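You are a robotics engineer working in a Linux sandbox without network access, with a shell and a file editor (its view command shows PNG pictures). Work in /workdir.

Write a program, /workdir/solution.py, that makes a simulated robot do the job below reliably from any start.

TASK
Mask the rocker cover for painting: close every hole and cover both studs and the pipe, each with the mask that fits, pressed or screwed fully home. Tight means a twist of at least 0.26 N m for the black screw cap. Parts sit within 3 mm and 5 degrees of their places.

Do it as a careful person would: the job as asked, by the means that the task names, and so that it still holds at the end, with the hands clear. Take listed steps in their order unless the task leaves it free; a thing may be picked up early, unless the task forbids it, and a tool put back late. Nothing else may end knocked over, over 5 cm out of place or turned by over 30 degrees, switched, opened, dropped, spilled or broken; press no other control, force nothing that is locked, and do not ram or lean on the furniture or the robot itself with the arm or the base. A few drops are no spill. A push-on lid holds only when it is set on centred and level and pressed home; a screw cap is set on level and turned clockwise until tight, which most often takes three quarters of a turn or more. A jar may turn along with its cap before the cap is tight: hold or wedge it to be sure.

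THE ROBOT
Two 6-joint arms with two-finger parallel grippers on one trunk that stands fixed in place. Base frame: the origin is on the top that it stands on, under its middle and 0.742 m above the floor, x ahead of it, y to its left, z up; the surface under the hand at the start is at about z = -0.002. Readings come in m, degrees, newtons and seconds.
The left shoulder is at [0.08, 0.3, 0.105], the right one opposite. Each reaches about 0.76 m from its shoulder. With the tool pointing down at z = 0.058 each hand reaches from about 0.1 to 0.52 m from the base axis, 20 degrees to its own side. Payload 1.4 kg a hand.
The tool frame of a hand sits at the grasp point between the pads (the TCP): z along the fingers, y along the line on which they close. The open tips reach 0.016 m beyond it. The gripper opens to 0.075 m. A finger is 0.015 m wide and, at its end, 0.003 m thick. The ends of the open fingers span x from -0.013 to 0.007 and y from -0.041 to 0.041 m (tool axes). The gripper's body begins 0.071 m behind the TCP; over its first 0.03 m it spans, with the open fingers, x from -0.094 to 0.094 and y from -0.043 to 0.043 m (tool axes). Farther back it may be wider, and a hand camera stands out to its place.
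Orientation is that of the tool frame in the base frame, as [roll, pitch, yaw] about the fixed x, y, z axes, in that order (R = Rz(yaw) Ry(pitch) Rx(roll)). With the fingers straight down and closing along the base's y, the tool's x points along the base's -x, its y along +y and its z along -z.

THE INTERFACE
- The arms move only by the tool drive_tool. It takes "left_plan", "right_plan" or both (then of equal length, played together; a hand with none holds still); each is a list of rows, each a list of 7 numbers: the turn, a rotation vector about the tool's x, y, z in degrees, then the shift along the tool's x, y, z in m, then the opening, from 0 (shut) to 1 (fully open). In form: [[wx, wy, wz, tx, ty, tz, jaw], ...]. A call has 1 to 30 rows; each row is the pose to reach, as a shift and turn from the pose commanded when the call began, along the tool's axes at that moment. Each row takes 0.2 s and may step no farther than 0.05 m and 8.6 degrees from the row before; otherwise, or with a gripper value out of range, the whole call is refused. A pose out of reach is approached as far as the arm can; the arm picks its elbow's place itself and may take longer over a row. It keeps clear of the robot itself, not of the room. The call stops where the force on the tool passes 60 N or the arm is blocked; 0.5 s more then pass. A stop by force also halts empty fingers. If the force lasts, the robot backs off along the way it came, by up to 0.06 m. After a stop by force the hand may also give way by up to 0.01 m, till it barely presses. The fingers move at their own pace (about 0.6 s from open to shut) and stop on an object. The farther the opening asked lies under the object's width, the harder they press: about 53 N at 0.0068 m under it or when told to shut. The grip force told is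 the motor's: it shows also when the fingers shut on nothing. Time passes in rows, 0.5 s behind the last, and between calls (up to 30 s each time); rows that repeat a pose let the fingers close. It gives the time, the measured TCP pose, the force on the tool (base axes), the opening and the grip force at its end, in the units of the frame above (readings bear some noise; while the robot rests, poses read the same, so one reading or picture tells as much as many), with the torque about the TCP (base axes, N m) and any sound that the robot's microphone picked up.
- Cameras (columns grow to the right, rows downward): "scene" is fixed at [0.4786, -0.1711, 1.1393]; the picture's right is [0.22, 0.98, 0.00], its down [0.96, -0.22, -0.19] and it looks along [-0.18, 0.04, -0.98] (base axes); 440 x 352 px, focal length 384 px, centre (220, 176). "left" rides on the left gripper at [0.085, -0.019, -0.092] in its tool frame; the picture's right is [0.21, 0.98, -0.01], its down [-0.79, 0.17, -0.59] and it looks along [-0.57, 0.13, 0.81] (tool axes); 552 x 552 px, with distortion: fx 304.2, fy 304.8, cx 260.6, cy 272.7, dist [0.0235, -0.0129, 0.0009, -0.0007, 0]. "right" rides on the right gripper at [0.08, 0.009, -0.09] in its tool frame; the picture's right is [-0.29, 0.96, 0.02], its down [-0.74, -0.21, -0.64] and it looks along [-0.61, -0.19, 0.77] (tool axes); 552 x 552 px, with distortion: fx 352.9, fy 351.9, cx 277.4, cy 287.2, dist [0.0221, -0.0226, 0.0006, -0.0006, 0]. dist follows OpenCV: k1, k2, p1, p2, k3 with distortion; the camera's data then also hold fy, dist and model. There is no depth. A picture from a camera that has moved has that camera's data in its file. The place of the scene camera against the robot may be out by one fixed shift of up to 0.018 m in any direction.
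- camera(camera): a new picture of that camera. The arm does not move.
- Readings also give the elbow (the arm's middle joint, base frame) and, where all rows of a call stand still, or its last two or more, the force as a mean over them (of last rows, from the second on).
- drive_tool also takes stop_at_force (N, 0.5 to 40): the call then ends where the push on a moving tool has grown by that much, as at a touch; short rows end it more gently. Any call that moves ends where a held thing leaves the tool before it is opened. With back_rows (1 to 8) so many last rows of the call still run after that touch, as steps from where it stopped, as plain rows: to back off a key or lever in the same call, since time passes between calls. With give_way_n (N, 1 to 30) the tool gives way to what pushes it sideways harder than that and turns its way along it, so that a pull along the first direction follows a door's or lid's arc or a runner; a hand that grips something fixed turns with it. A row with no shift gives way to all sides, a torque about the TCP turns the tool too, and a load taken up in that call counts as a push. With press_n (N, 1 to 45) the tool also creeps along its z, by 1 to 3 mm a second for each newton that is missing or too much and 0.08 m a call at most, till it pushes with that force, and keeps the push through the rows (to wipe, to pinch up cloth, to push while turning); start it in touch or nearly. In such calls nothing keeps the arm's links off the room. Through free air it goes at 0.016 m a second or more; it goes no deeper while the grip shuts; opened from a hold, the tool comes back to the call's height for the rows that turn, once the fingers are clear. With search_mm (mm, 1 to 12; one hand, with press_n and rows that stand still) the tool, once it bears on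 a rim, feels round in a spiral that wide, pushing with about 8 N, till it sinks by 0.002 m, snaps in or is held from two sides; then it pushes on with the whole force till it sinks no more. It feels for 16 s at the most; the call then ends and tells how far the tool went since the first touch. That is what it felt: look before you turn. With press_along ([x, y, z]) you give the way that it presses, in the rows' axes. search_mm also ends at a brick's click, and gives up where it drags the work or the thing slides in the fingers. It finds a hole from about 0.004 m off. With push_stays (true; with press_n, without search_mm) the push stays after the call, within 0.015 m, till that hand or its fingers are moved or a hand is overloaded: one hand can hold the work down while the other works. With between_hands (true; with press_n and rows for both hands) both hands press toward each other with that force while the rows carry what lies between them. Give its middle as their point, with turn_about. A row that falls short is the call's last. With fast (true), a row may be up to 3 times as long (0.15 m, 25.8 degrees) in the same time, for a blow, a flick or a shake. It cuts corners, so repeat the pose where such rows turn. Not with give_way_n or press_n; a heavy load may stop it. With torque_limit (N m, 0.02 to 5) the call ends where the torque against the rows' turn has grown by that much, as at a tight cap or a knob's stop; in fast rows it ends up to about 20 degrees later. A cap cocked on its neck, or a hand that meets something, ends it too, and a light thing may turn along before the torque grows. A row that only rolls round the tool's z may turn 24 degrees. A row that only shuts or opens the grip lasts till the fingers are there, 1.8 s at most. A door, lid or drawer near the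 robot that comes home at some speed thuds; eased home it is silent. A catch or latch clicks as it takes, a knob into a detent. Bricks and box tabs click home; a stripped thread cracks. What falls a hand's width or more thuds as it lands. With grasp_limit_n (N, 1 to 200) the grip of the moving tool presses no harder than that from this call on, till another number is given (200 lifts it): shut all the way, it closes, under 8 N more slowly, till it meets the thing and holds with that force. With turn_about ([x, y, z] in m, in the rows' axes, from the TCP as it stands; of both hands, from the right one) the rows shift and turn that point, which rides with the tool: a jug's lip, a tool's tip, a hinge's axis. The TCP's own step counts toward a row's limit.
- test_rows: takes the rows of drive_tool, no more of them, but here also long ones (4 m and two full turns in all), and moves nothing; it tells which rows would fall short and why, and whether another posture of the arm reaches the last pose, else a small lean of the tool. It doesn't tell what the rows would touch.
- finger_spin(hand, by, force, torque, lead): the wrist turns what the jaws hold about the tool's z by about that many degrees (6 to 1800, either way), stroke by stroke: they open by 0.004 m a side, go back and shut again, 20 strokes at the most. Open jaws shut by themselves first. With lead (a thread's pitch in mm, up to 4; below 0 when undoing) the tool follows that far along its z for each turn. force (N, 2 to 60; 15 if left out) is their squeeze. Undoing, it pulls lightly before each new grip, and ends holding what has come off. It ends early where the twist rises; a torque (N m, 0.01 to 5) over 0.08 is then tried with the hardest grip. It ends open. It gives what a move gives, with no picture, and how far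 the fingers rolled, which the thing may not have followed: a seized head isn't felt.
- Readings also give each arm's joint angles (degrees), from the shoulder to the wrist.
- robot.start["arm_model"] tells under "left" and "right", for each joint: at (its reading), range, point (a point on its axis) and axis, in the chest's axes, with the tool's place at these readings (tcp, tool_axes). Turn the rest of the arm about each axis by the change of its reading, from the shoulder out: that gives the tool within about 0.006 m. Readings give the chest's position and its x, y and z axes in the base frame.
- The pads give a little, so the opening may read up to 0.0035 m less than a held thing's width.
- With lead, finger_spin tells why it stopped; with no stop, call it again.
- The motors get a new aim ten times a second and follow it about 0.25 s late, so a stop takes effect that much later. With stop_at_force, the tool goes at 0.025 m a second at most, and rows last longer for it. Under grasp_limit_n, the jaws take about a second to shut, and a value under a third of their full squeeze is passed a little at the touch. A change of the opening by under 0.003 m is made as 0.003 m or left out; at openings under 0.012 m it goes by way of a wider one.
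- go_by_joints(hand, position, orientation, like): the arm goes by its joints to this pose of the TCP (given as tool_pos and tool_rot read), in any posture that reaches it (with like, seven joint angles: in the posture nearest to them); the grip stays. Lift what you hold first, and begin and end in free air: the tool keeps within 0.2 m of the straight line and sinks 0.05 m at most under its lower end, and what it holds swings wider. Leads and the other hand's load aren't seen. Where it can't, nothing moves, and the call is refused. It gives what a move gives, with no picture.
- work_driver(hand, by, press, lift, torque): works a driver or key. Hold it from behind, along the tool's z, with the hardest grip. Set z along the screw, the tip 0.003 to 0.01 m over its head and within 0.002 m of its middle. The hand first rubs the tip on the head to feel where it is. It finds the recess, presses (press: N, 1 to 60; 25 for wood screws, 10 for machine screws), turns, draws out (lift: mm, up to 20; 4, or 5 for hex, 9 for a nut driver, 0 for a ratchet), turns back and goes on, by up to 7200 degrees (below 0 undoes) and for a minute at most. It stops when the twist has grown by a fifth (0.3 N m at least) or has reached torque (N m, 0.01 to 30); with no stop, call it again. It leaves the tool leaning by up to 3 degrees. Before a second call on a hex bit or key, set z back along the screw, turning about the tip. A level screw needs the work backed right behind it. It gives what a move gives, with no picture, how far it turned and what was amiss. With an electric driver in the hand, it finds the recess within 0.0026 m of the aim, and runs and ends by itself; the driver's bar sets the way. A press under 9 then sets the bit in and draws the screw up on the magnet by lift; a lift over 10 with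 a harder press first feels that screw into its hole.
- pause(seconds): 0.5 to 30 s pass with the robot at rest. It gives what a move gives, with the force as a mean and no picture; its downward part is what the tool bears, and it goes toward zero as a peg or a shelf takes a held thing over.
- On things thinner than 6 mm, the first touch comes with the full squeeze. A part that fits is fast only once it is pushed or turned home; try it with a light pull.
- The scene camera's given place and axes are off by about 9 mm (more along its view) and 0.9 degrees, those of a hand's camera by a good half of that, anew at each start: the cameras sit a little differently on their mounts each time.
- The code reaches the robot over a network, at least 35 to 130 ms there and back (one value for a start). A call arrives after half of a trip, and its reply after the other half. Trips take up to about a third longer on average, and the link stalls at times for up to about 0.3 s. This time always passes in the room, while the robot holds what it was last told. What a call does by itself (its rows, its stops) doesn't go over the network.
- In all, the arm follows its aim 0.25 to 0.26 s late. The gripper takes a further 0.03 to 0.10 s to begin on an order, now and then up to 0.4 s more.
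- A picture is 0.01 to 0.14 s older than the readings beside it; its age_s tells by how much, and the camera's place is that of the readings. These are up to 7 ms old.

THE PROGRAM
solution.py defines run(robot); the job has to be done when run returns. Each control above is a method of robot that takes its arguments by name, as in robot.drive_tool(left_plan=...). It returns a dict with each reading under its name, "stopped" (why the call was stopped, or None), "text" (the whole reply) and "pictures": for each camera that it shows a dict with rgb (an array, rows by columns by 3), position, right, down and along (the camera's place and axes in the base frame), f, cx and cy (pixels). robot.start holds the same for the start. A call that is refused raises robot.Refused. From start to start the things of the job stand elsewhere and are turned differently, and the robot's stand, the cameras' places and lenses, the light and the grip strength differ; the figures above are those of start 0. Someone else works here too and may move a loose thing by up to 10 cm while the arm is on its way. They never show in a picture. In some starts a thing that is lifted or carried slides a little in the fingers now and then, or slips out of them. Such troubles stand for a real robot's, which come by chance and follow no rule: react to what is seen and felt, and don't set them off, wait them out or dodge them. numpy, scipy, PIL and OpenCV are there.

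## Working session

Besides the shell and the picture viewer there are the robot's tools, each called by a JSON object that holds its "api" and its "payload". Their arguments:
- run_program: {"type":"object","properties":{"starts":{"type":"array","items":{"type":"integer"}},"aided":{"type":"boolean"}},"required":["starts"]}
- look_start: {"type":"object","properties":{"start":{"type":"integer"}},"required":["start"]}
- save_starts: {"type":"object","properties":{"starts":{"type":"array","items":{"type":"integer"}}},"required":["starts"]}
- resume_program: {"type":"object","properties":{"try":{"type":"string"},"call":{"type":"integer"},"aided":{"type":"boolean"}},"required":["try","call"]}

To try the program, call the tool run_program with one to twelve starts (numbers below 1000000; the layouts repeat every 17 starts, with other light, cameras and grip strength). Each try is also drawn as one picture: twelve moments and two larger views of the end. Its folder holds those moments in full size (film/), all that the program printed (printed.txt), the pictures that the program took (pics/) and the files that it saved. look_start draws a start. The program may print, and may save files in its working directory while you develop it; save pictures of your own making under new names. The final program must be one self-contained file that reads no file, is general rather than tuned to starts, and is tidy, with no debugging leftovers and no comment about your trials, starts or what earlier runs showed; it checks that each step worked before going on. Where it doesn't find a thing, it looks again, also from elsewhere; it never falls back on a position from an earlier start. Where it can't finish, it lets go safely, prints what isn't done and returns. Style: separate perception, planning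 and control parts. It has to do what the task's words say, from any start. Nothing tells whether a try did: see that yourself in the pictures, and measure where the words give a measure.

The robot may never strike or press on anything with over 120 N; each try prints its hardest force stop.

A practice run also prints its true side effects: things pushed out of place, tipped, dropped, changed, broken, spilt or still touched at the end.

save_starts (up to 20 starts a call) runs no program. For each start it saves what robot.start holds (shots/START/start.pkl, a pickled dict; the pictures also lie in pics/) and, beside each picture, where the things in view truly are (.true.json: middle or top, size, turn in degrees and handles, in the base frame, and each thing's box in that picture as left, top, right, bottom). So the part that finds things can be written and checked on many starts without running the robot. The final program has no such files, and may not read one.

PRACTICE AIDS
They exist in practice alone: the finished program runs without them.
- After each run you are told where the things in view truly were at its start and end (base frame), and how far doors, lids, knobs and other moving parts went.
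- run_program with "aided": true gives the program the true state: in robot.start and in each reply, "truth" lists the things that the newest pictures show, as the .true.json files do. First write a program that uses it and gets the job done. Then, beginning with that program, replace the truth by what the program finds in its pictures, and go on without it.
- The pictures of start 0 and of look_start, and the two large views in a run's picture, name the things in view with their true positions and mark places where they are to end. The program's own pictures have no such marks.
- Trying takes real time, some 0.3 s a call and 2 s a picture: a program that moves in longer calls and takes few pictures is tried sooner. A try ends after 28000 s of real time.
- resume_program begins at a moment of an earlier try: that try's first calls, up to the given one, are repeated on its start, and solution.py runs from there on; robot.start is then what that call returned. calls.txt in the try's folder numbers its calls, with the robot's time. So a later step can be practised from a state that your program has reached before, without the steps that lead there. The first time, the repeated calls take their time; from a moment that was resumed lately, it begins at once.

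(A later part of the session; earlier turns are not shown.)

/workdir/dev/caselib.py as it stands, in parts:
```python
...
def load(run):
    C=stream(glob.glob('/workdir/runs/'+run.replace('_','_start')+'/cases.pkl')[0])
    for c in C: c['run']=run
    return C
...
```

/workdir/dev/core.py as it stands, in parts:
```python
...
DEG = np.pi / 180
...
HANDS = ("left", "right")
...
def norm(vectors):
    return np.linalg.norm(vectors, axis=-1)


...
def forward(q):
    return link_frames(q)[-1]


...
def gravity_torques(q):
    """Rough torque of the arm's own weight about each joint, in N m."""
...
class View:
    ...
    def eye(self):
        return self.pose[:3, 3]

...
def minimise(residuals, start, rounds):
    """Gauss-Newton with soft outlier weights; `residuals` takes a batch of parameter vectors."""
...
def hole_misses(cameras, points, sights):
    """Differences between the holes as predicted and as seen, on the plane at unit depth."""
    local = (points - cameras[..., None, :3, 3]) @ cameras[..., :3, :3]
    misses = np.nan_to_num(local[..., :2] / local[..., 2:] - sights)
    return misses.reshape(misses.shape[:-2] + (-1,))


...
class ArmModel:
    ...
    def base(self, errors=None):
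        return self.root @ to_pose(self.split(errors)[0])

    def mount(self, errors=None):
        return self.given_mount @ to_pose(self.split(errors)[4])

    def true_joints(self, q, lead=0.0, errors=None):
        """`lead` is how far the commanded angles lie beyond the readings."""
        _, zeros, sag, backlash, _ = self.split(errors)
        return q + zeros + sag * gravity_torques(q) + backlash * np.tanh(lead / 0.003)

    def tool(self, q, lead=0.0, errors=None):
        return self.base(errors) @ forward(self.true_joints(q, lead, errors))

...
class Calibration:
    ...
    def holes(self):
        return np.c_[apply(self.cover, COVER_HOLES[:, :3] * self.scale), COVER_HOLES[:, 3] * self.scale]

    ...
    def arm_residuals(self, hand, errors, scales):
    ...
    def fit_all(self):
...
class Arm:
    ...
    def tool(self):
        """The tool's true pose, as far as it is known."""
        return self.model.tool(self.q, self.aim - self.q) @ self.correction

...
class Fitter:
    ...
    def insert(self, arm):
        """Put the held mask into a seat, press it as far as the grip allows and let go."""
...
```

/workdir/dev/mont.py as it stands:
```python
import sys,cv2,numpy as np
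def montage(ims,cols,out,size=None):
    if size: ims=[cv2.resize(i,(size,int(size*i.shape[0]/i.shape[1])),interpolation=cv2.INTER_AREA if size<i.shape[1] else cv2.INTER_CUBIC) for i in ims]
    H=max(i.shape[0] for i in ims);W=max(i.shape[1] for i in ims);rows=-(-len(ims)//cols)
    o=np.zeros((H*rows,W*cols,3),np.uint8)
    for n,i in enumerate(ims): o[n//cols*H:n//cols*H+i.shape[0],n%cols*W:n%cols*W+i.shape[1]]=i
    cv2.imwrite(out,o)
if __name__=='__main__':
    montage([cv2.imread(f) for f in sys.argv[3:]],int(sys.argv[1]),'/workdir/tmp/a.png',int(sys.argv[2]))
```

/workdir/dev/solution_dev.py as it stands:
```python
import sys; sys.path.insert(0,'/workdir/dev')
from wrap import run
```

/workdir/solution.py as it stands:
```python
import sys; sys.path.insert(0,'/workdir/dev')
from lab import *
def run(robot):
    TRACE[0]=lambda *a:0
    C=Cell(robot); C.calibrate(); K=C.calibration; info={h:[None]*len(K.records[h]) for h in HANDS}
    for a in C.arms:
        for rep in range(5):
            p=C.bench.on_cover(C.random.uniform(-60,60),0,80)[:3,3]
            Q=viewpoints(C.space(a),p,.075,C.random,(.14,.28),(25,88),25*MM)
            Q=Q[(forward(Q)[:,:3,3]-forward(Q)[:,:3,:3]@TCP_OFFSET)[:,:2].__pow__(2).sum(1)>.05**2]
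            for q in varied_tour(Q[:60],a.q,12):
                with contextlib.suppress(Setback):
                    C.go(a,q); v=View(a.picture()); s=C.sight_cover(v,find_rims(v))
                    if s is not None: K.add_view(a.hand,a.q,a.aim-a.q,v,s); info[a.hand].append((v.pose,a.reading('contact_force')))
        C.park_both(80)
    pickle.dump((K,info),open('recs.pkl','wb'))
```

{"api": "run_program", "payload": {"starts": [1,4,19], "aided": true}}

```text
start 1: the program ran to its end; ended at 540 s after 482 calls; force stops 0; side effects: none; picture: runs/025_start1/film.png
truly, at the start (base frame, m): blue bung middle [0.487, -0.09, 0.014], turned -9.0 degrees; blue bung middle [0.449, 0.143, 0.014], turned 108.0 degrees; blue bung middle [0.528, -0.261, 0.014], turned -144.0 degrees; blue bung middle [0.418, -0.643, 0.014], turned -14.0 degrees; yellow bung middle [0.402, 0.111, 0.006], turned -177.0 degrees; yellow bung middle [0.144, -0.271, 0.006], turned -63.0 degrees; yellow bung middle [0.355, 0.237, 0.006], turned -18.0 degrees; yellow bung middle [0.619, -0.387, 0.006], turned -64.0 degrees; green stud cap middle [0.376, -0.523, 0.029], turned 61.0 degrees; red pipe cap middle [0.325, -0.553, 0.031], turned 78.0 degrees; black screw cap middle [0.125, 0.082, 0.012], turned 33.0 degrees; orange sensor mask middle [0.51, -0.642, 0.011], turned -72.0 degrees; mask board middle [0.279, 0.152, 0.008], turned -54.0 degrees; mask board middle [0.375, -0.494, 0.008], turned -75.0 degrees; rocker cover middle [0.319, -0.17, 0.037], turned -75.0 degrees
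truly, at the end (base frame, m): blue bung middle [0.487, -0.09, 0.014], turned -9.0 degrees; blue bung middle [0.449, 0.143, 0.014], turned 108.0 degrees; blue bung middle [0.528, -0.261, 0.014], turned -144.0 degrees; blue bung middle [0.418, -0.643, 0.014], turned -14.0 degrees; yellow bung middle [0.402, 0.111, 0.006], turned -177.0 degrees; yellow bung middle [0.144, -0.271, 0.006], turned -63.0 degrees; yellow bung middle [0.355, 0.237, 0.006], turned -18.0 degrees; yellow bung middle [0.619, -0.387, 0.006], turned -64.0 degrees; green stud cap middle [0.324, 0.108, 0.029], turned -143.0 degrees; red pipe cap middle [0.325, -0.553, 0.031], turned 78.0 degrees; black screw cap middle [0.125, 0.082, 0.012], turned 33.0 degrees; orange sensor mask middle [0.51, -0.642, 0.011], turned -72.0 degrees; mask board middle [0.375, -0.494, 0.008], turned -75.0 degrees

start 4: the program ran to its end; ended at 519 s after 468 calls; force stops 0; side effects: none; picture: runs/025_start4/film.png
truly, at the start (base frame, m): blue bung middle [0.225, -0.44, 0.011], turned 36.0 degrees; blue bung middle [0.189, -0.624, 0.011], turned -88.0 degrees; blue bung middle [0.19, -0.07, 0.011], turned 34.0 degrees; blue bung middle [0.354, 0.086, 0.011], turned -38.0 degrees; yellow bung middle [0.208, -0.269, 0.002], turned 106.0 degrees; yellow bung middle [0.113, 0.018, 0.002], turned 151.0 degrees; yellow bung middle [0.525, -0.427, 0.002], turned -60.0 degrees; yellow bung middle [0.085, -0.055, 0.002], turned 167.0 degrees; green stud cap middle [0.392, -0.471, 0.025], turned 11.0 degrees; red pipe cap middle [0.339, 0.254, 0.028], turned 156.0 degrees; black screw cap middle [0.266, -0.514, 0.009], turned -180.0 degrees; orange sensor mask middle [0.541, 0.095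, 0.008], turned 74.0 degrees; mask board middle [0.327, 0.19, 0.005], turned 110.0 degrees; mask board middle [0.382, -0.509, 0.005], turned 95.0 degrees; rocker cover middle [0.349, -0.159, 0.034], turned 96.0 degrees
truly, at the end (base frame, m): blue bung middle [0.225, -0.44, 0.011], turned 36.0 degrees; blue bung middle [0.189, -0.624, 0.011], turned -88.0 degrees; blue bung middle [0.19, -0.07, 0.011], turned 34.0 degrees; blue bung middle [0.354, 0.086, 0.011], turned -38.0 degrees; yellow bung middle [0.208, -0.269, 0.002], turned 106.0 degrees; yellow bung middle [0.113, 0.018, 0.002], turned 151.0 degrees; yellow bung middle [0.525, -0.427, 0.002], turned -60.0 degrees; yellow bung middle [0.085, -0.055, 0.002], turned 167.0 degrees; green stud cap middle [0.392, -0.471, 0.025], turned 11.0 degrees; red pipe cap middle [0.339, 0.254, 0.028], turned 156.0 degrees; black screw cap middle [0.266, -0.514, 0.009], turned -180.0 degrees; orange sensor mask middle [0.541, 0.095, 0.008], turned 74.0 degrees; mask board middle [0.382, -0.509, 0.005], turned 95.0 degrees

start 19: the program ran to its end; ended at 563 s after 464 calls; force stops 0; side effects: none; picture: runs/025_start19/film.png
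truly, at the start (base frame, m): blue bung middle [0.607, -0.457, 0.011], turned -56.0 degrees; blue bung middle [0.126, 0.183, 0.011], turned 97.0 degrees; blue bung middle [0.576, 0.116, 0.011], turned 171.0 degrees; yellow bung middle [0.496, -0.196, 0.002], turned -37.0 degrees; yellow bung middle [0.195, 0.207, 0.002], turned 125.0 degrees; yellow bung middle [0.505, -0.331, 0.002], turned 110.0 degrees; yellow bung middle [0.229, 0.039, 0.002], turned 175.0 degrees; green stud cap middle [0.355, 0.345, 0.027], turned 35.0 degrees; green stud cap middle [0.345, -0.316, 0.027], turned -169.0 degrees; red pipe cap middle [0.41, -0.327, 0.03], turned 155.0 degrees; black screw cap middle [0.212, -0.292, 0.009], turned 13.0 degrees; orange sensor mask middle [0.36, 0.428, 0.008], turned -136.0 degrees; mask board middle [0.353, 0.309, 0.005], turned 93.0 degrees; mask board middle [0.363, -0.37, 0.005], turned 82.0 degrees; rocker cover middle [0.354, -0.047, 0.036], turned 90.0 degrees
truly, at the end (base frame, m): blue bung middle [0.222, -0.498, 0.011], turned 102.0 degrees; blue bung middle [0.607, -0.457, 0.011], turned -56.0 degrees; blue bung middle [0.126, 0.183, 0.011], turned 97.0 degrees; blue bung middle [0.576, 0.116, 0.011], turned 171.0 degrees; yellow bung middle [0.496, -0.196, 0.002], turned -37.0 degrees; yellow bung middle [0.195, 0.207, 0.002], turned 125.0 degrees; yellow bung middle [0.505, -0.331, 0.002], turned 110.0 degrees; yellow bung middle [0.229, 0.039, 0.002], turned 175.0 degrees; red pipe cap middle [0.41, -0.327, 0.03], turned 155.0 degrees; black screw cap middle [0.212, -0.292, 0.009], turned 13.0 degrees; orange sensor mask middle [0.36, 0.428, 0.008], turned -136.0 degrees; mask board middle [0.363, -0.37, 0.005], turned 82.0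 degrees; mask board middle [0.353, 0.309, 0.005], turned 93.0 degrees
```

```bash
cd /workdir && cp dev/solution_dev.py solution.py && cat > dev/t_model.py <<'E'
import sys,glob; sys.path.insert(0,'/workdir/dev')
from lab import *
def lin(K,h):
    M=K.models[h]; q,lead,s,w=map(np.array,zip(*K.records[h])); n=len(M.errors)
    R=K.arm_residuals(h,M.errors+1e-4*np.eye(n+1,n,-1),np.array([K.scale])); r=R[0]; J=((R[1:]-R[0])/1e-4).T
    f=lambda d:(w@hole_misses(M.base()@forward(M.true_joints(q,lead)+d)@M.mount(),K.holes[:,:3],s)[...,None])[...,0]
    D=np.array([(f(np.eye(6)[j]*1e-5)-f(0))/1e-5*DEG for j in range(6)])
    return q,lead,r,J,D,n
def feats(q,lead,j):
    g=gravity_torques(q)[:,j]; F={}
    for k in (1,2,3,4): F[f'h{k}']=[np.sin(k*q[:,j]),np.cos(k*q[:,j])]
    F['sg']=[np.tanh(g/.05)]; F['lead']=[lead[:,j]/DEG]
    for i in range(6): F[f'q{i}']=[q[:,i]]
    P=forward(q); F['gx']=[P[:,2,0]]; F['gy']=[P[:,2,1]]
    return F
if __name__=='__main__':
  for f in sorted(glob.glob('runs/025*/recs.pkl')):
    K,info=pickle.load(open(f,'rb')); K.fit_all()
    for h in HANDS:
        q,lead,r,J,D,n=lin(K,h); out=[]
        def chi(J,r): return np.sum((r-J@np.linalg.lstsq(J,r,rcond=None)[0])**2)
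        c0=chi(J,r); dof=sum(np.isfinite(x[2]).sum() for x in K.records[h])
        for it in range(5):
            best=[]
            for j in range(6):
                for name,cols in feats(q,lead,j).items():
                    A=np.zeros((len(r)+len(cols),len(cols)))
                    for i,c in enumerate(cols): x=(D[j]*c[:,None]).ravel(); A[n:n+len(x),i]=x; A[len(r)+i,i]=.5
                    J2=np.c_[np.r_[J,np.zeros((len(cols),J.shape[1]))],A]; r2=np.r_[r,np.zeros(len(cols))]; best.append((chi(J2,r2),f'{j}:{name}',J2,r2))
            c,name,J,r=min(best,key=lambda b:b[0]); out.append(f'{name} {c:.0f}')
        print(f[9:16],h,len(q),dof,f'{c0:.0f}',*out,sep=' | ')
E
python dev/t_model.py
```

```text
start1/ | left | 42 | 522 | 217 | 4:h3 202 | 3:sg 191 | 1:lead 185 | 3:q5 180 | 5:gx 177
start1/ | right | 55 | 672 | 4287 | 0:h2 3851 | 5:gx 3647 | 5:q0 3499 | 3:h3 3399 | 1:q3 3269
start19 | left | 56 | 718 | 557 | 3:sg 525 | 5:q1 514 | 3:gx 502 | 0:gy 487 | 4:h2 473
start19 | right | 58 | 784 | 570 | 0:h1 528 | 1:sg 492 | 3:sg 467 | 3:h3 457 | 0:q2 447
start4/ | left | 69 | 834 | 198 | 4:h4 191 | 0:q1 186 | 0:lead 183 | 4:lead 179 | 1:lead 176
start4/ | right | 65 | 896 | 343 | 1:sg 228 | 3:sg 202 | 3:q2 196 | 0:h1 188 | 4:h4 181
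```

```bash
cd /workdir && cat > tmp/t.py <<'E'
import sys; sys.path.insert(0,'/workdir/dev')
from t_model import *
K,info=pickle.load(open('runs/025_start1/recs.pkl','rb')); K.fit_all(); h='right'; M=K.models[h]
for it in range(2):
    E=[norm(w@hole_misses(M.tool(q,lead)@M.mount(),K.holes[:,:3],s)) for q,lead,s,w in K.records[h]]
    print(np.array(E).round().astype(int))
    if it==0: allr=K.records[h]; K.records[h]=[x for x,e in zip(allr,E) if e<10]; K.fit_all()
print(M.errors.round(1))
for i,(q,lead,s,w) in enumerate(allr):
    f=lambda d:np.c_[(w@hole_misses(M.base()@forward(M.true_joints(q,lead)+d*DEG)@M.mount(),K.holes[:,:3],s)[...,None])[...,0],d/1.5]
    if norm(f(np.zeros((1,6)))[0])>8: d=minimise(f,np.zeros(6),6); print(i,(q/DEG).round().astype(int),(lead/DEG).round(1),d.round(1),norm(f(d[None]))[0].round(1),gravity_torques(q)[1:5].round(1))
E
python tmp/t.py
```

```text
[ 4  5  7  3  2  2 20 20  1  5  1  4  4  2  5  6  3 10 27 21  6  4  4  4  2  2  3  7  2  4 14  9  4  3  2  3  5  5  2  6 10  2  4  3  4 23 27  5  3  3  6  4  2 13  2]
[3 4 9 2 1 1 1 3 1 5 2 1 3 4 2 6 4 2 1 2 2 3 4 1 4 5 1 6 2 1 2 3 1 3 5 4 2 2 3 5 2 2 3 2 1 1]
[-1.3 -0.6  0.2  0.3 -1.  -0.2 -0.  -0.1 -0.2 -1.7  0.2 -0.7  0.   0.7 -1.5 -0.1  2.4  0.  -1.2  0.1  0.  -0.4 -0.6 -0.2 -0.8 -0.   0.1  0.2  0.5 -0.2]
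2 [-49 -24 132  83 -51  71] [-0.6  0.6 -1.6  1.5 -0.9 -0.7] [ 0.9  0.8 -0.4 -1.1 -0.1  1. ] 1.6 [ 1.3  4.4 -0.3  0.4]
6 [ 82 -30 144  50  61 -69] [ 0.4 -0.2  1.1 -1.5  1.4  0. ] [-3.   0.1  1.2 -5.  -0.6 -5.2] 5.6 [ 1.2  4.9  0.3 -0.4]
7 [ 89 -31 141  70  56 -61] [ 0.4 -0.5 -1.1  0.7 -0.9  0.5] [-3.4 -0.5  1.2 -5.  -0.1 -5.9] 6.2 [ 0.8  4.7  0.  -0.4]
18 [ 97 -15 159  38  75 -60] [0.3 0.3 0.8 0.5 0.8 0.6] [ -4.6  -1.8   3.3 -13.7  -0.1 -13.8] 14.9 [ 1.6  3.5 -0.  -0.5]
19 [  97   -7  150   59   68 -111] [ 0.2  0.3 -0.8  0.4 -0.9 -0.9] [-3.6 -3.3  2.4 -8.1  0.5 -9.8] 9.5 [ 2.3  3.2 -0.4 -0.4]
30 [105  -5 148  76  63 -92] [-0.1 -0.6  0.9 -0.8  1.3 -0.5] [-3.2 -0.8  1.3 -4.2  1.9 -4.8] 5.3 [ 2.2  2.8 -0.8 -0.3]
45 [  78  -33  137   83   52 -112] [ 0.1 -0.3 -0.6  0.   1.2 -1. ] [-3.7 -0.3  1.4 -5.   0.8 -5.6] 6.3 [ 0.4  4.5 -0.2 -0.4]
46 [ 91 -32 153  64  61 -90] [ 0.7  0.3  1.1 -0.3  1.3  1.1] [ -5.8  -3.    2.1  -8.3  -0.4 -11.3] 10.7 [ 0.3  4.4 -0.1 -0.4]
53 [-33 -49 160  45 -56  99] [-1.2  0.8  0.3  0.6 -1.5 -1.9] [ 1.8  1.8 -0.  -3.5  0.9  1.8] 3.3 [-0.6  5.2  0.5  0.4]
```

```bash
cd /workdir && wc -l src/*.py && cat src/00_geometry.py src/05_dev.py
```

```text
   209 src/00_geometry.py
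     3 src/05_dev.py
   176 src/10_models.py
   329 src/20_views.py
   357 src/25_masks.py
   251 src/27_bench.py
   103 src/30_planning.py
   271 src/35_grasps.py
   210 src/40_control.py
   236 src/50_task.py
   412 src/55_job.py
  2557 total
"""Mask a rocker cover for painting with two soft six-joint arms.

Lengths are in metres and angles in radians. Poses are 4 x 4 matrices. The world frame lies
close to the robot's base frame, but is level and has z = 0 on the bench.
"""
import contextlib
import itertools
from dataclasses import dataclass, field, replace

import cv2
import numpy as np
from scipy.spatial import ConvexHull
from scipy.spatial.transform import Rotation

MM = 0.001
DEG = np.pi / 180
UP = np.array([0.0, 0.0, 1.0])
HANDS = ("left", "right")


# ======================================================================================
# Geometry
# ======================================================================================

def shift(x=0.0, y=0.0, z=0.0):
    """Translation; the arguments may be arrays."""
    pose = np.tile(np.eye(4), np.broadcast(x, y, z).shape + (1, 1))
    pose[..., 0, 3], pose[..., 1, 3], pose[..., 2, 3] = x, y, z
    return pose


def turn(axis, angle):
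    """Rotation about "x", "y" or "z"; the angle may be an array."""
    i, j = {"x": (1, 2), "y": (2, 0), "z": (0, 1)}[axis]
    pose = np.tile(np.eye(4), np.shape(angle) + (1, 1))
    pose[..., i, i] = pose[..., j, j] = np.cos(angle)
    pose[..., j, i], pose[..., i, j] = np.sin(angle), -np.sin(angle)
    return pose


def to_pose(twist):
    """Pose from a shift and a rotation vector."""
    twist = np.array(twist, float)
    pose = shift(*np.moveaxis(twist[..., :3], -1, 0))
    rotation = Rotation.from_rotvec(twist[..., 3:].reshape(-1, 3)).as_matrix()
    pose[..., :3, :3] = rotation.reshape(twist.shape[:-1] + (3, 3))
    return pose


def to_twist(pose):
    """Shift and rotation vector of a pose."""
    rotation = Rotation.from_matrix(pose[..., :3, :3].reshape(-1, 3, 3)).as_rotvec()
    return np.concatenate([pose[..., :3, 3], rotation.reshape(pose.shape[:-2] + (3,))], -1)


def inverse(pose):
    return np.linalg.inv(pose)


def apply(pose, points):
    """Points (n x 3) moved by one pose or by each of several."""
    return points @ np.swapaxes(pose[..., :3, :3], -1, -2) + pose[..., None, :3, 3]


def turned_about(pose, point, rotation):
    """The pose after a turn, given as a rotation vector, about a point."""
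    return shift(*point) @ to_pose(np.r_[0, 0, 0, rotation]) @ shift(*-point) @ pose


def norm(vectors):
    return np.linalg.norm(vectors, axis=-1)


def unit(vectors):
    return vectors / np.maximum(norm(vectors), 1e-12)[..., None]


def angle_between(a, b):
    return np.arccos(np.clip(np.sum(unit(a) * unit(b), -1), -1, 1))


def circle(radius, count):
    angles = np.arange(count) * 2 * np.pi / count
    return radius * np.c_[np.cos(angles), np.sin(angles)]


def block(pose, half_x, half_y, top, rounding=0.0):
    """An obstacle that stands on the bench."""
    return pose[0, 3], pose[1, 3], pose[0, 0], pose[1, 0], half_x, half_y, top, rounding


def column(point, radius, top):
    return block(shift(*point[:2]), radius, radius, top, radius)


def block_distances(blocks, points):
    """Distances (... x blocks) beside and above each block."""
    x, y, cos, sin, half_x, half_y, top, rounding = np.array(blocks, np.float32).T
    points = points.astype(np.float32)
    dx, dy = points[..., :1] - x, points[..., 1:2] - y
    a, b = np.abs(cos * dx + sin * dy) + (rounding - half_x), np.abs(cos * dy - sin * dx) + (rounding - half_y)
    return corner_distance(a, b) - rounding, points[..., 2:3] - top


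def corner_distance(a, b):
    return np.where((a > 0) & (b > 0), np.sqrt(a * a + b * b), np.maximum(a, b))


def free_distance(blocks, points):
    """Distance of points from the blocks and the bench."""
    return np.minimum(corner_distance(*block_distances(blocks, points)).min(-1), points[..., 2])


def in_sight(blocks, eyes, target, margin):
    """Whether nothing comes within `margin` of the lines of sight; near the target less will do."""
    steps = np.arange(15 * MM, 0.15, 10 * MM)
    gaps = corner_distance(*block_distances(blocks, target + unit(eyes - target)[:, None] * steps[:, None]))
    return (gaps.min(2) > margin * np.minimum(steps / (50 * MM) - 0.4, 1)).all(1)


def depth_among(blocks, points):
    """How far points lie inside the smallest convex area that holds the blocks."""
    corners = [(x + a * cos - b * sin, y + a * sin + b * cos) for x, y, cos, sin, half_x, half_y, _, _ in blocks
               for a in (-half_x, half_x) for b in (-half_y, half_y)]
    sides = ConvexHull(corners).equations
    return -(points[..., :2] @ sides[:, :2].T + sides[:, 2]).max(-1)


def moved_balls(poses, balls):
    centres = apply(poses, balls[:, :3])
    return np.concatenate([centres, np.broadcast_to(balls[:, 3:], centres.shape[:-1] + (1,))], -1)


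def ball_gaps(first, second):
    """Least gap between two sets of balls."""
    a, b = first[..., :3], second[..., :3]
    squares = (a * a).sum(-1)[..., None] + (b * b).sum(-1)[..., None, :] - 2 * a @ np.swapaxes(b, -1, -2)
    return (np.sqrt(np.abs(squares)) - first[..., 3:] - second[..., None, :, 3]).min((-1, -2))


# ======================================================================================
# The arms' nominal kinematics
# ======================================================================================

SHOULDER_OFFSET, UPPER_ARM, FOREARM, WRIST = 0.02, 0.264, 0.25224, 0.074
FOREARM_BEND = -13.76 * DEG
TCP_OFFSET = np.array([0.044, 0.0, 0.1663])
JOINT_LOW = np.array([-146, -88, 2, -88, -88, -118]) * DEG
JOINT_HIGH = np.array([146, 118, 175, 88, 88, 118]) * DEG
JOINT_STIFFNESS = np.array([80.0, 80.0, 80.0, 10.0, 10.0, 10.0])
FULL_OPENING = 0.075


def link_frames(q):
    """Frames of shoulder, elbow, wrist pitch, wrist centre and tool, from the arm's root."""
    q = np.moveaxis(q, -1, 0)
    shoulder = turn("z", q[0]) @ shift(SHOULDER_OFFSET) @ turn("y", q[1])
    elbow = shoulder @ shift(z=UPPER_ARM) @ turn("y", q[2] + FOREARM_BEND)
    pitch = elbow @ shift(z=FOREARM) @ turn("y", q[3] - FOREARM_BEND)
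    wrist = pitch @ shift(z=WRIST) @ turn("x", q[4])
    return shoulder, elbow, pitch, wrist, wrist @ turn("z", q[5]) @ shift(*TCP_OFFSET)


def forward(q):
    return link_frames(q)[-1]


def solve_joints(tool):
    """Joint angles that give these tool poses; NaN where the arm is too short."""
    wrist = tool[..., :3, 3] - tool[..., :3, :3] @ TCP_OFFSET
    yaw = np.arctan2(wrist[..., 1], wrist[..., 0])
    local = turn("z", -yaw) @ tool
    pitch = np.arctan2(local[..., 0, 2], local[..., 2, 2]) % (2 * np.pi)
    swing = -np.arcsin(np.clip(local[..., 1, 2], -1, 1))
    roll = np.arctan2(local[..., 1, 0], local[..., 1, 1])
    out = norm(wrist[..., :2]) - SHOULDER_OFFSET - WRIST * np.sin(pitch)
    up = wrist[..., 2] - WRIST * np.cos(pitch)
    cosine = (out ** 2 + up ** 2 - UPPER_ARM ** 2 - FOREARM ** 2) / (2 * UPPER_ARM * FOREARM)
    bend = np.arccos(np.where(np.abs(cosine) < 1, cosine, np.nan))
    lift = np.arctan2(out, up) - np.arctan2(FOREARM * np.sin(bend), UPPER_ARM + FOREARM * np.cos(bend))
    elbow = bend - FOREARM_BEND
    return np.stack([yaw, lift, elbow, pitch - lift - elbow, swing, roll], -1)


def joint_room(q):
    """Angle left to the nearest joint limit or to a stretched elbow; negative if out of reach."""
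    room = np.minimum(q - JOINT_LOW, JOINT_HIGH - q).min(-1)
    return np.nan_to_num(np.minimum(room, (q[..., 2] + FOREARM_BEND - 15 * DEG) / 2), nan=-1.0)


def jacobian(q, point=np.zeros(3)):
    """Motion of a point of the tool, and the tool's turn, for each joint, in the root's axes."""
    shoulder, elbow, pitch, wrist, tool = link_frames(q)
    tip = apply(tool, point[None])[0]
    axes = np.array([UP, shoulder[:3, 1], elbow[:3, 1], pitch[:3, 1], wrist[:3, 0], wrist[:3, 2]])
    origins = np.array([np.zeros(3)] + [frame[:3, 3] for frame in (shoulder, elbow, pitch, wrist, wrist)])
    return np.vstack([np.cross(axes, tip - origins).T, axes.T])


def gravity_torques(q):
    """Rough torque of the arm's own weight about each joint, in N m."""
    pitch = q[..., 1:4].sum(-1)
    wrist = (0.95 + 0.5 * np.cos(q[..., 4])) * np.sin(pitch)
    elbow = wrist + 4.7 * np.sin(q[..., 1] + q[..., 2] + FOREARM_BEND)
    shoulder = elbow + 7.6 * np.sin(q[..., 1])
    swing = 0.5 * np.cos(pitch) * np.sin(q[..., 4])
    return np.stack([0 * pitch, shoulder, elbow, wrist, swing, 0 * pitch], -1)


def trace(*items): TRACE[0](*items)  # DEV
TRACE = [print]  # DEV
VERBOSE = []  # DEV
```

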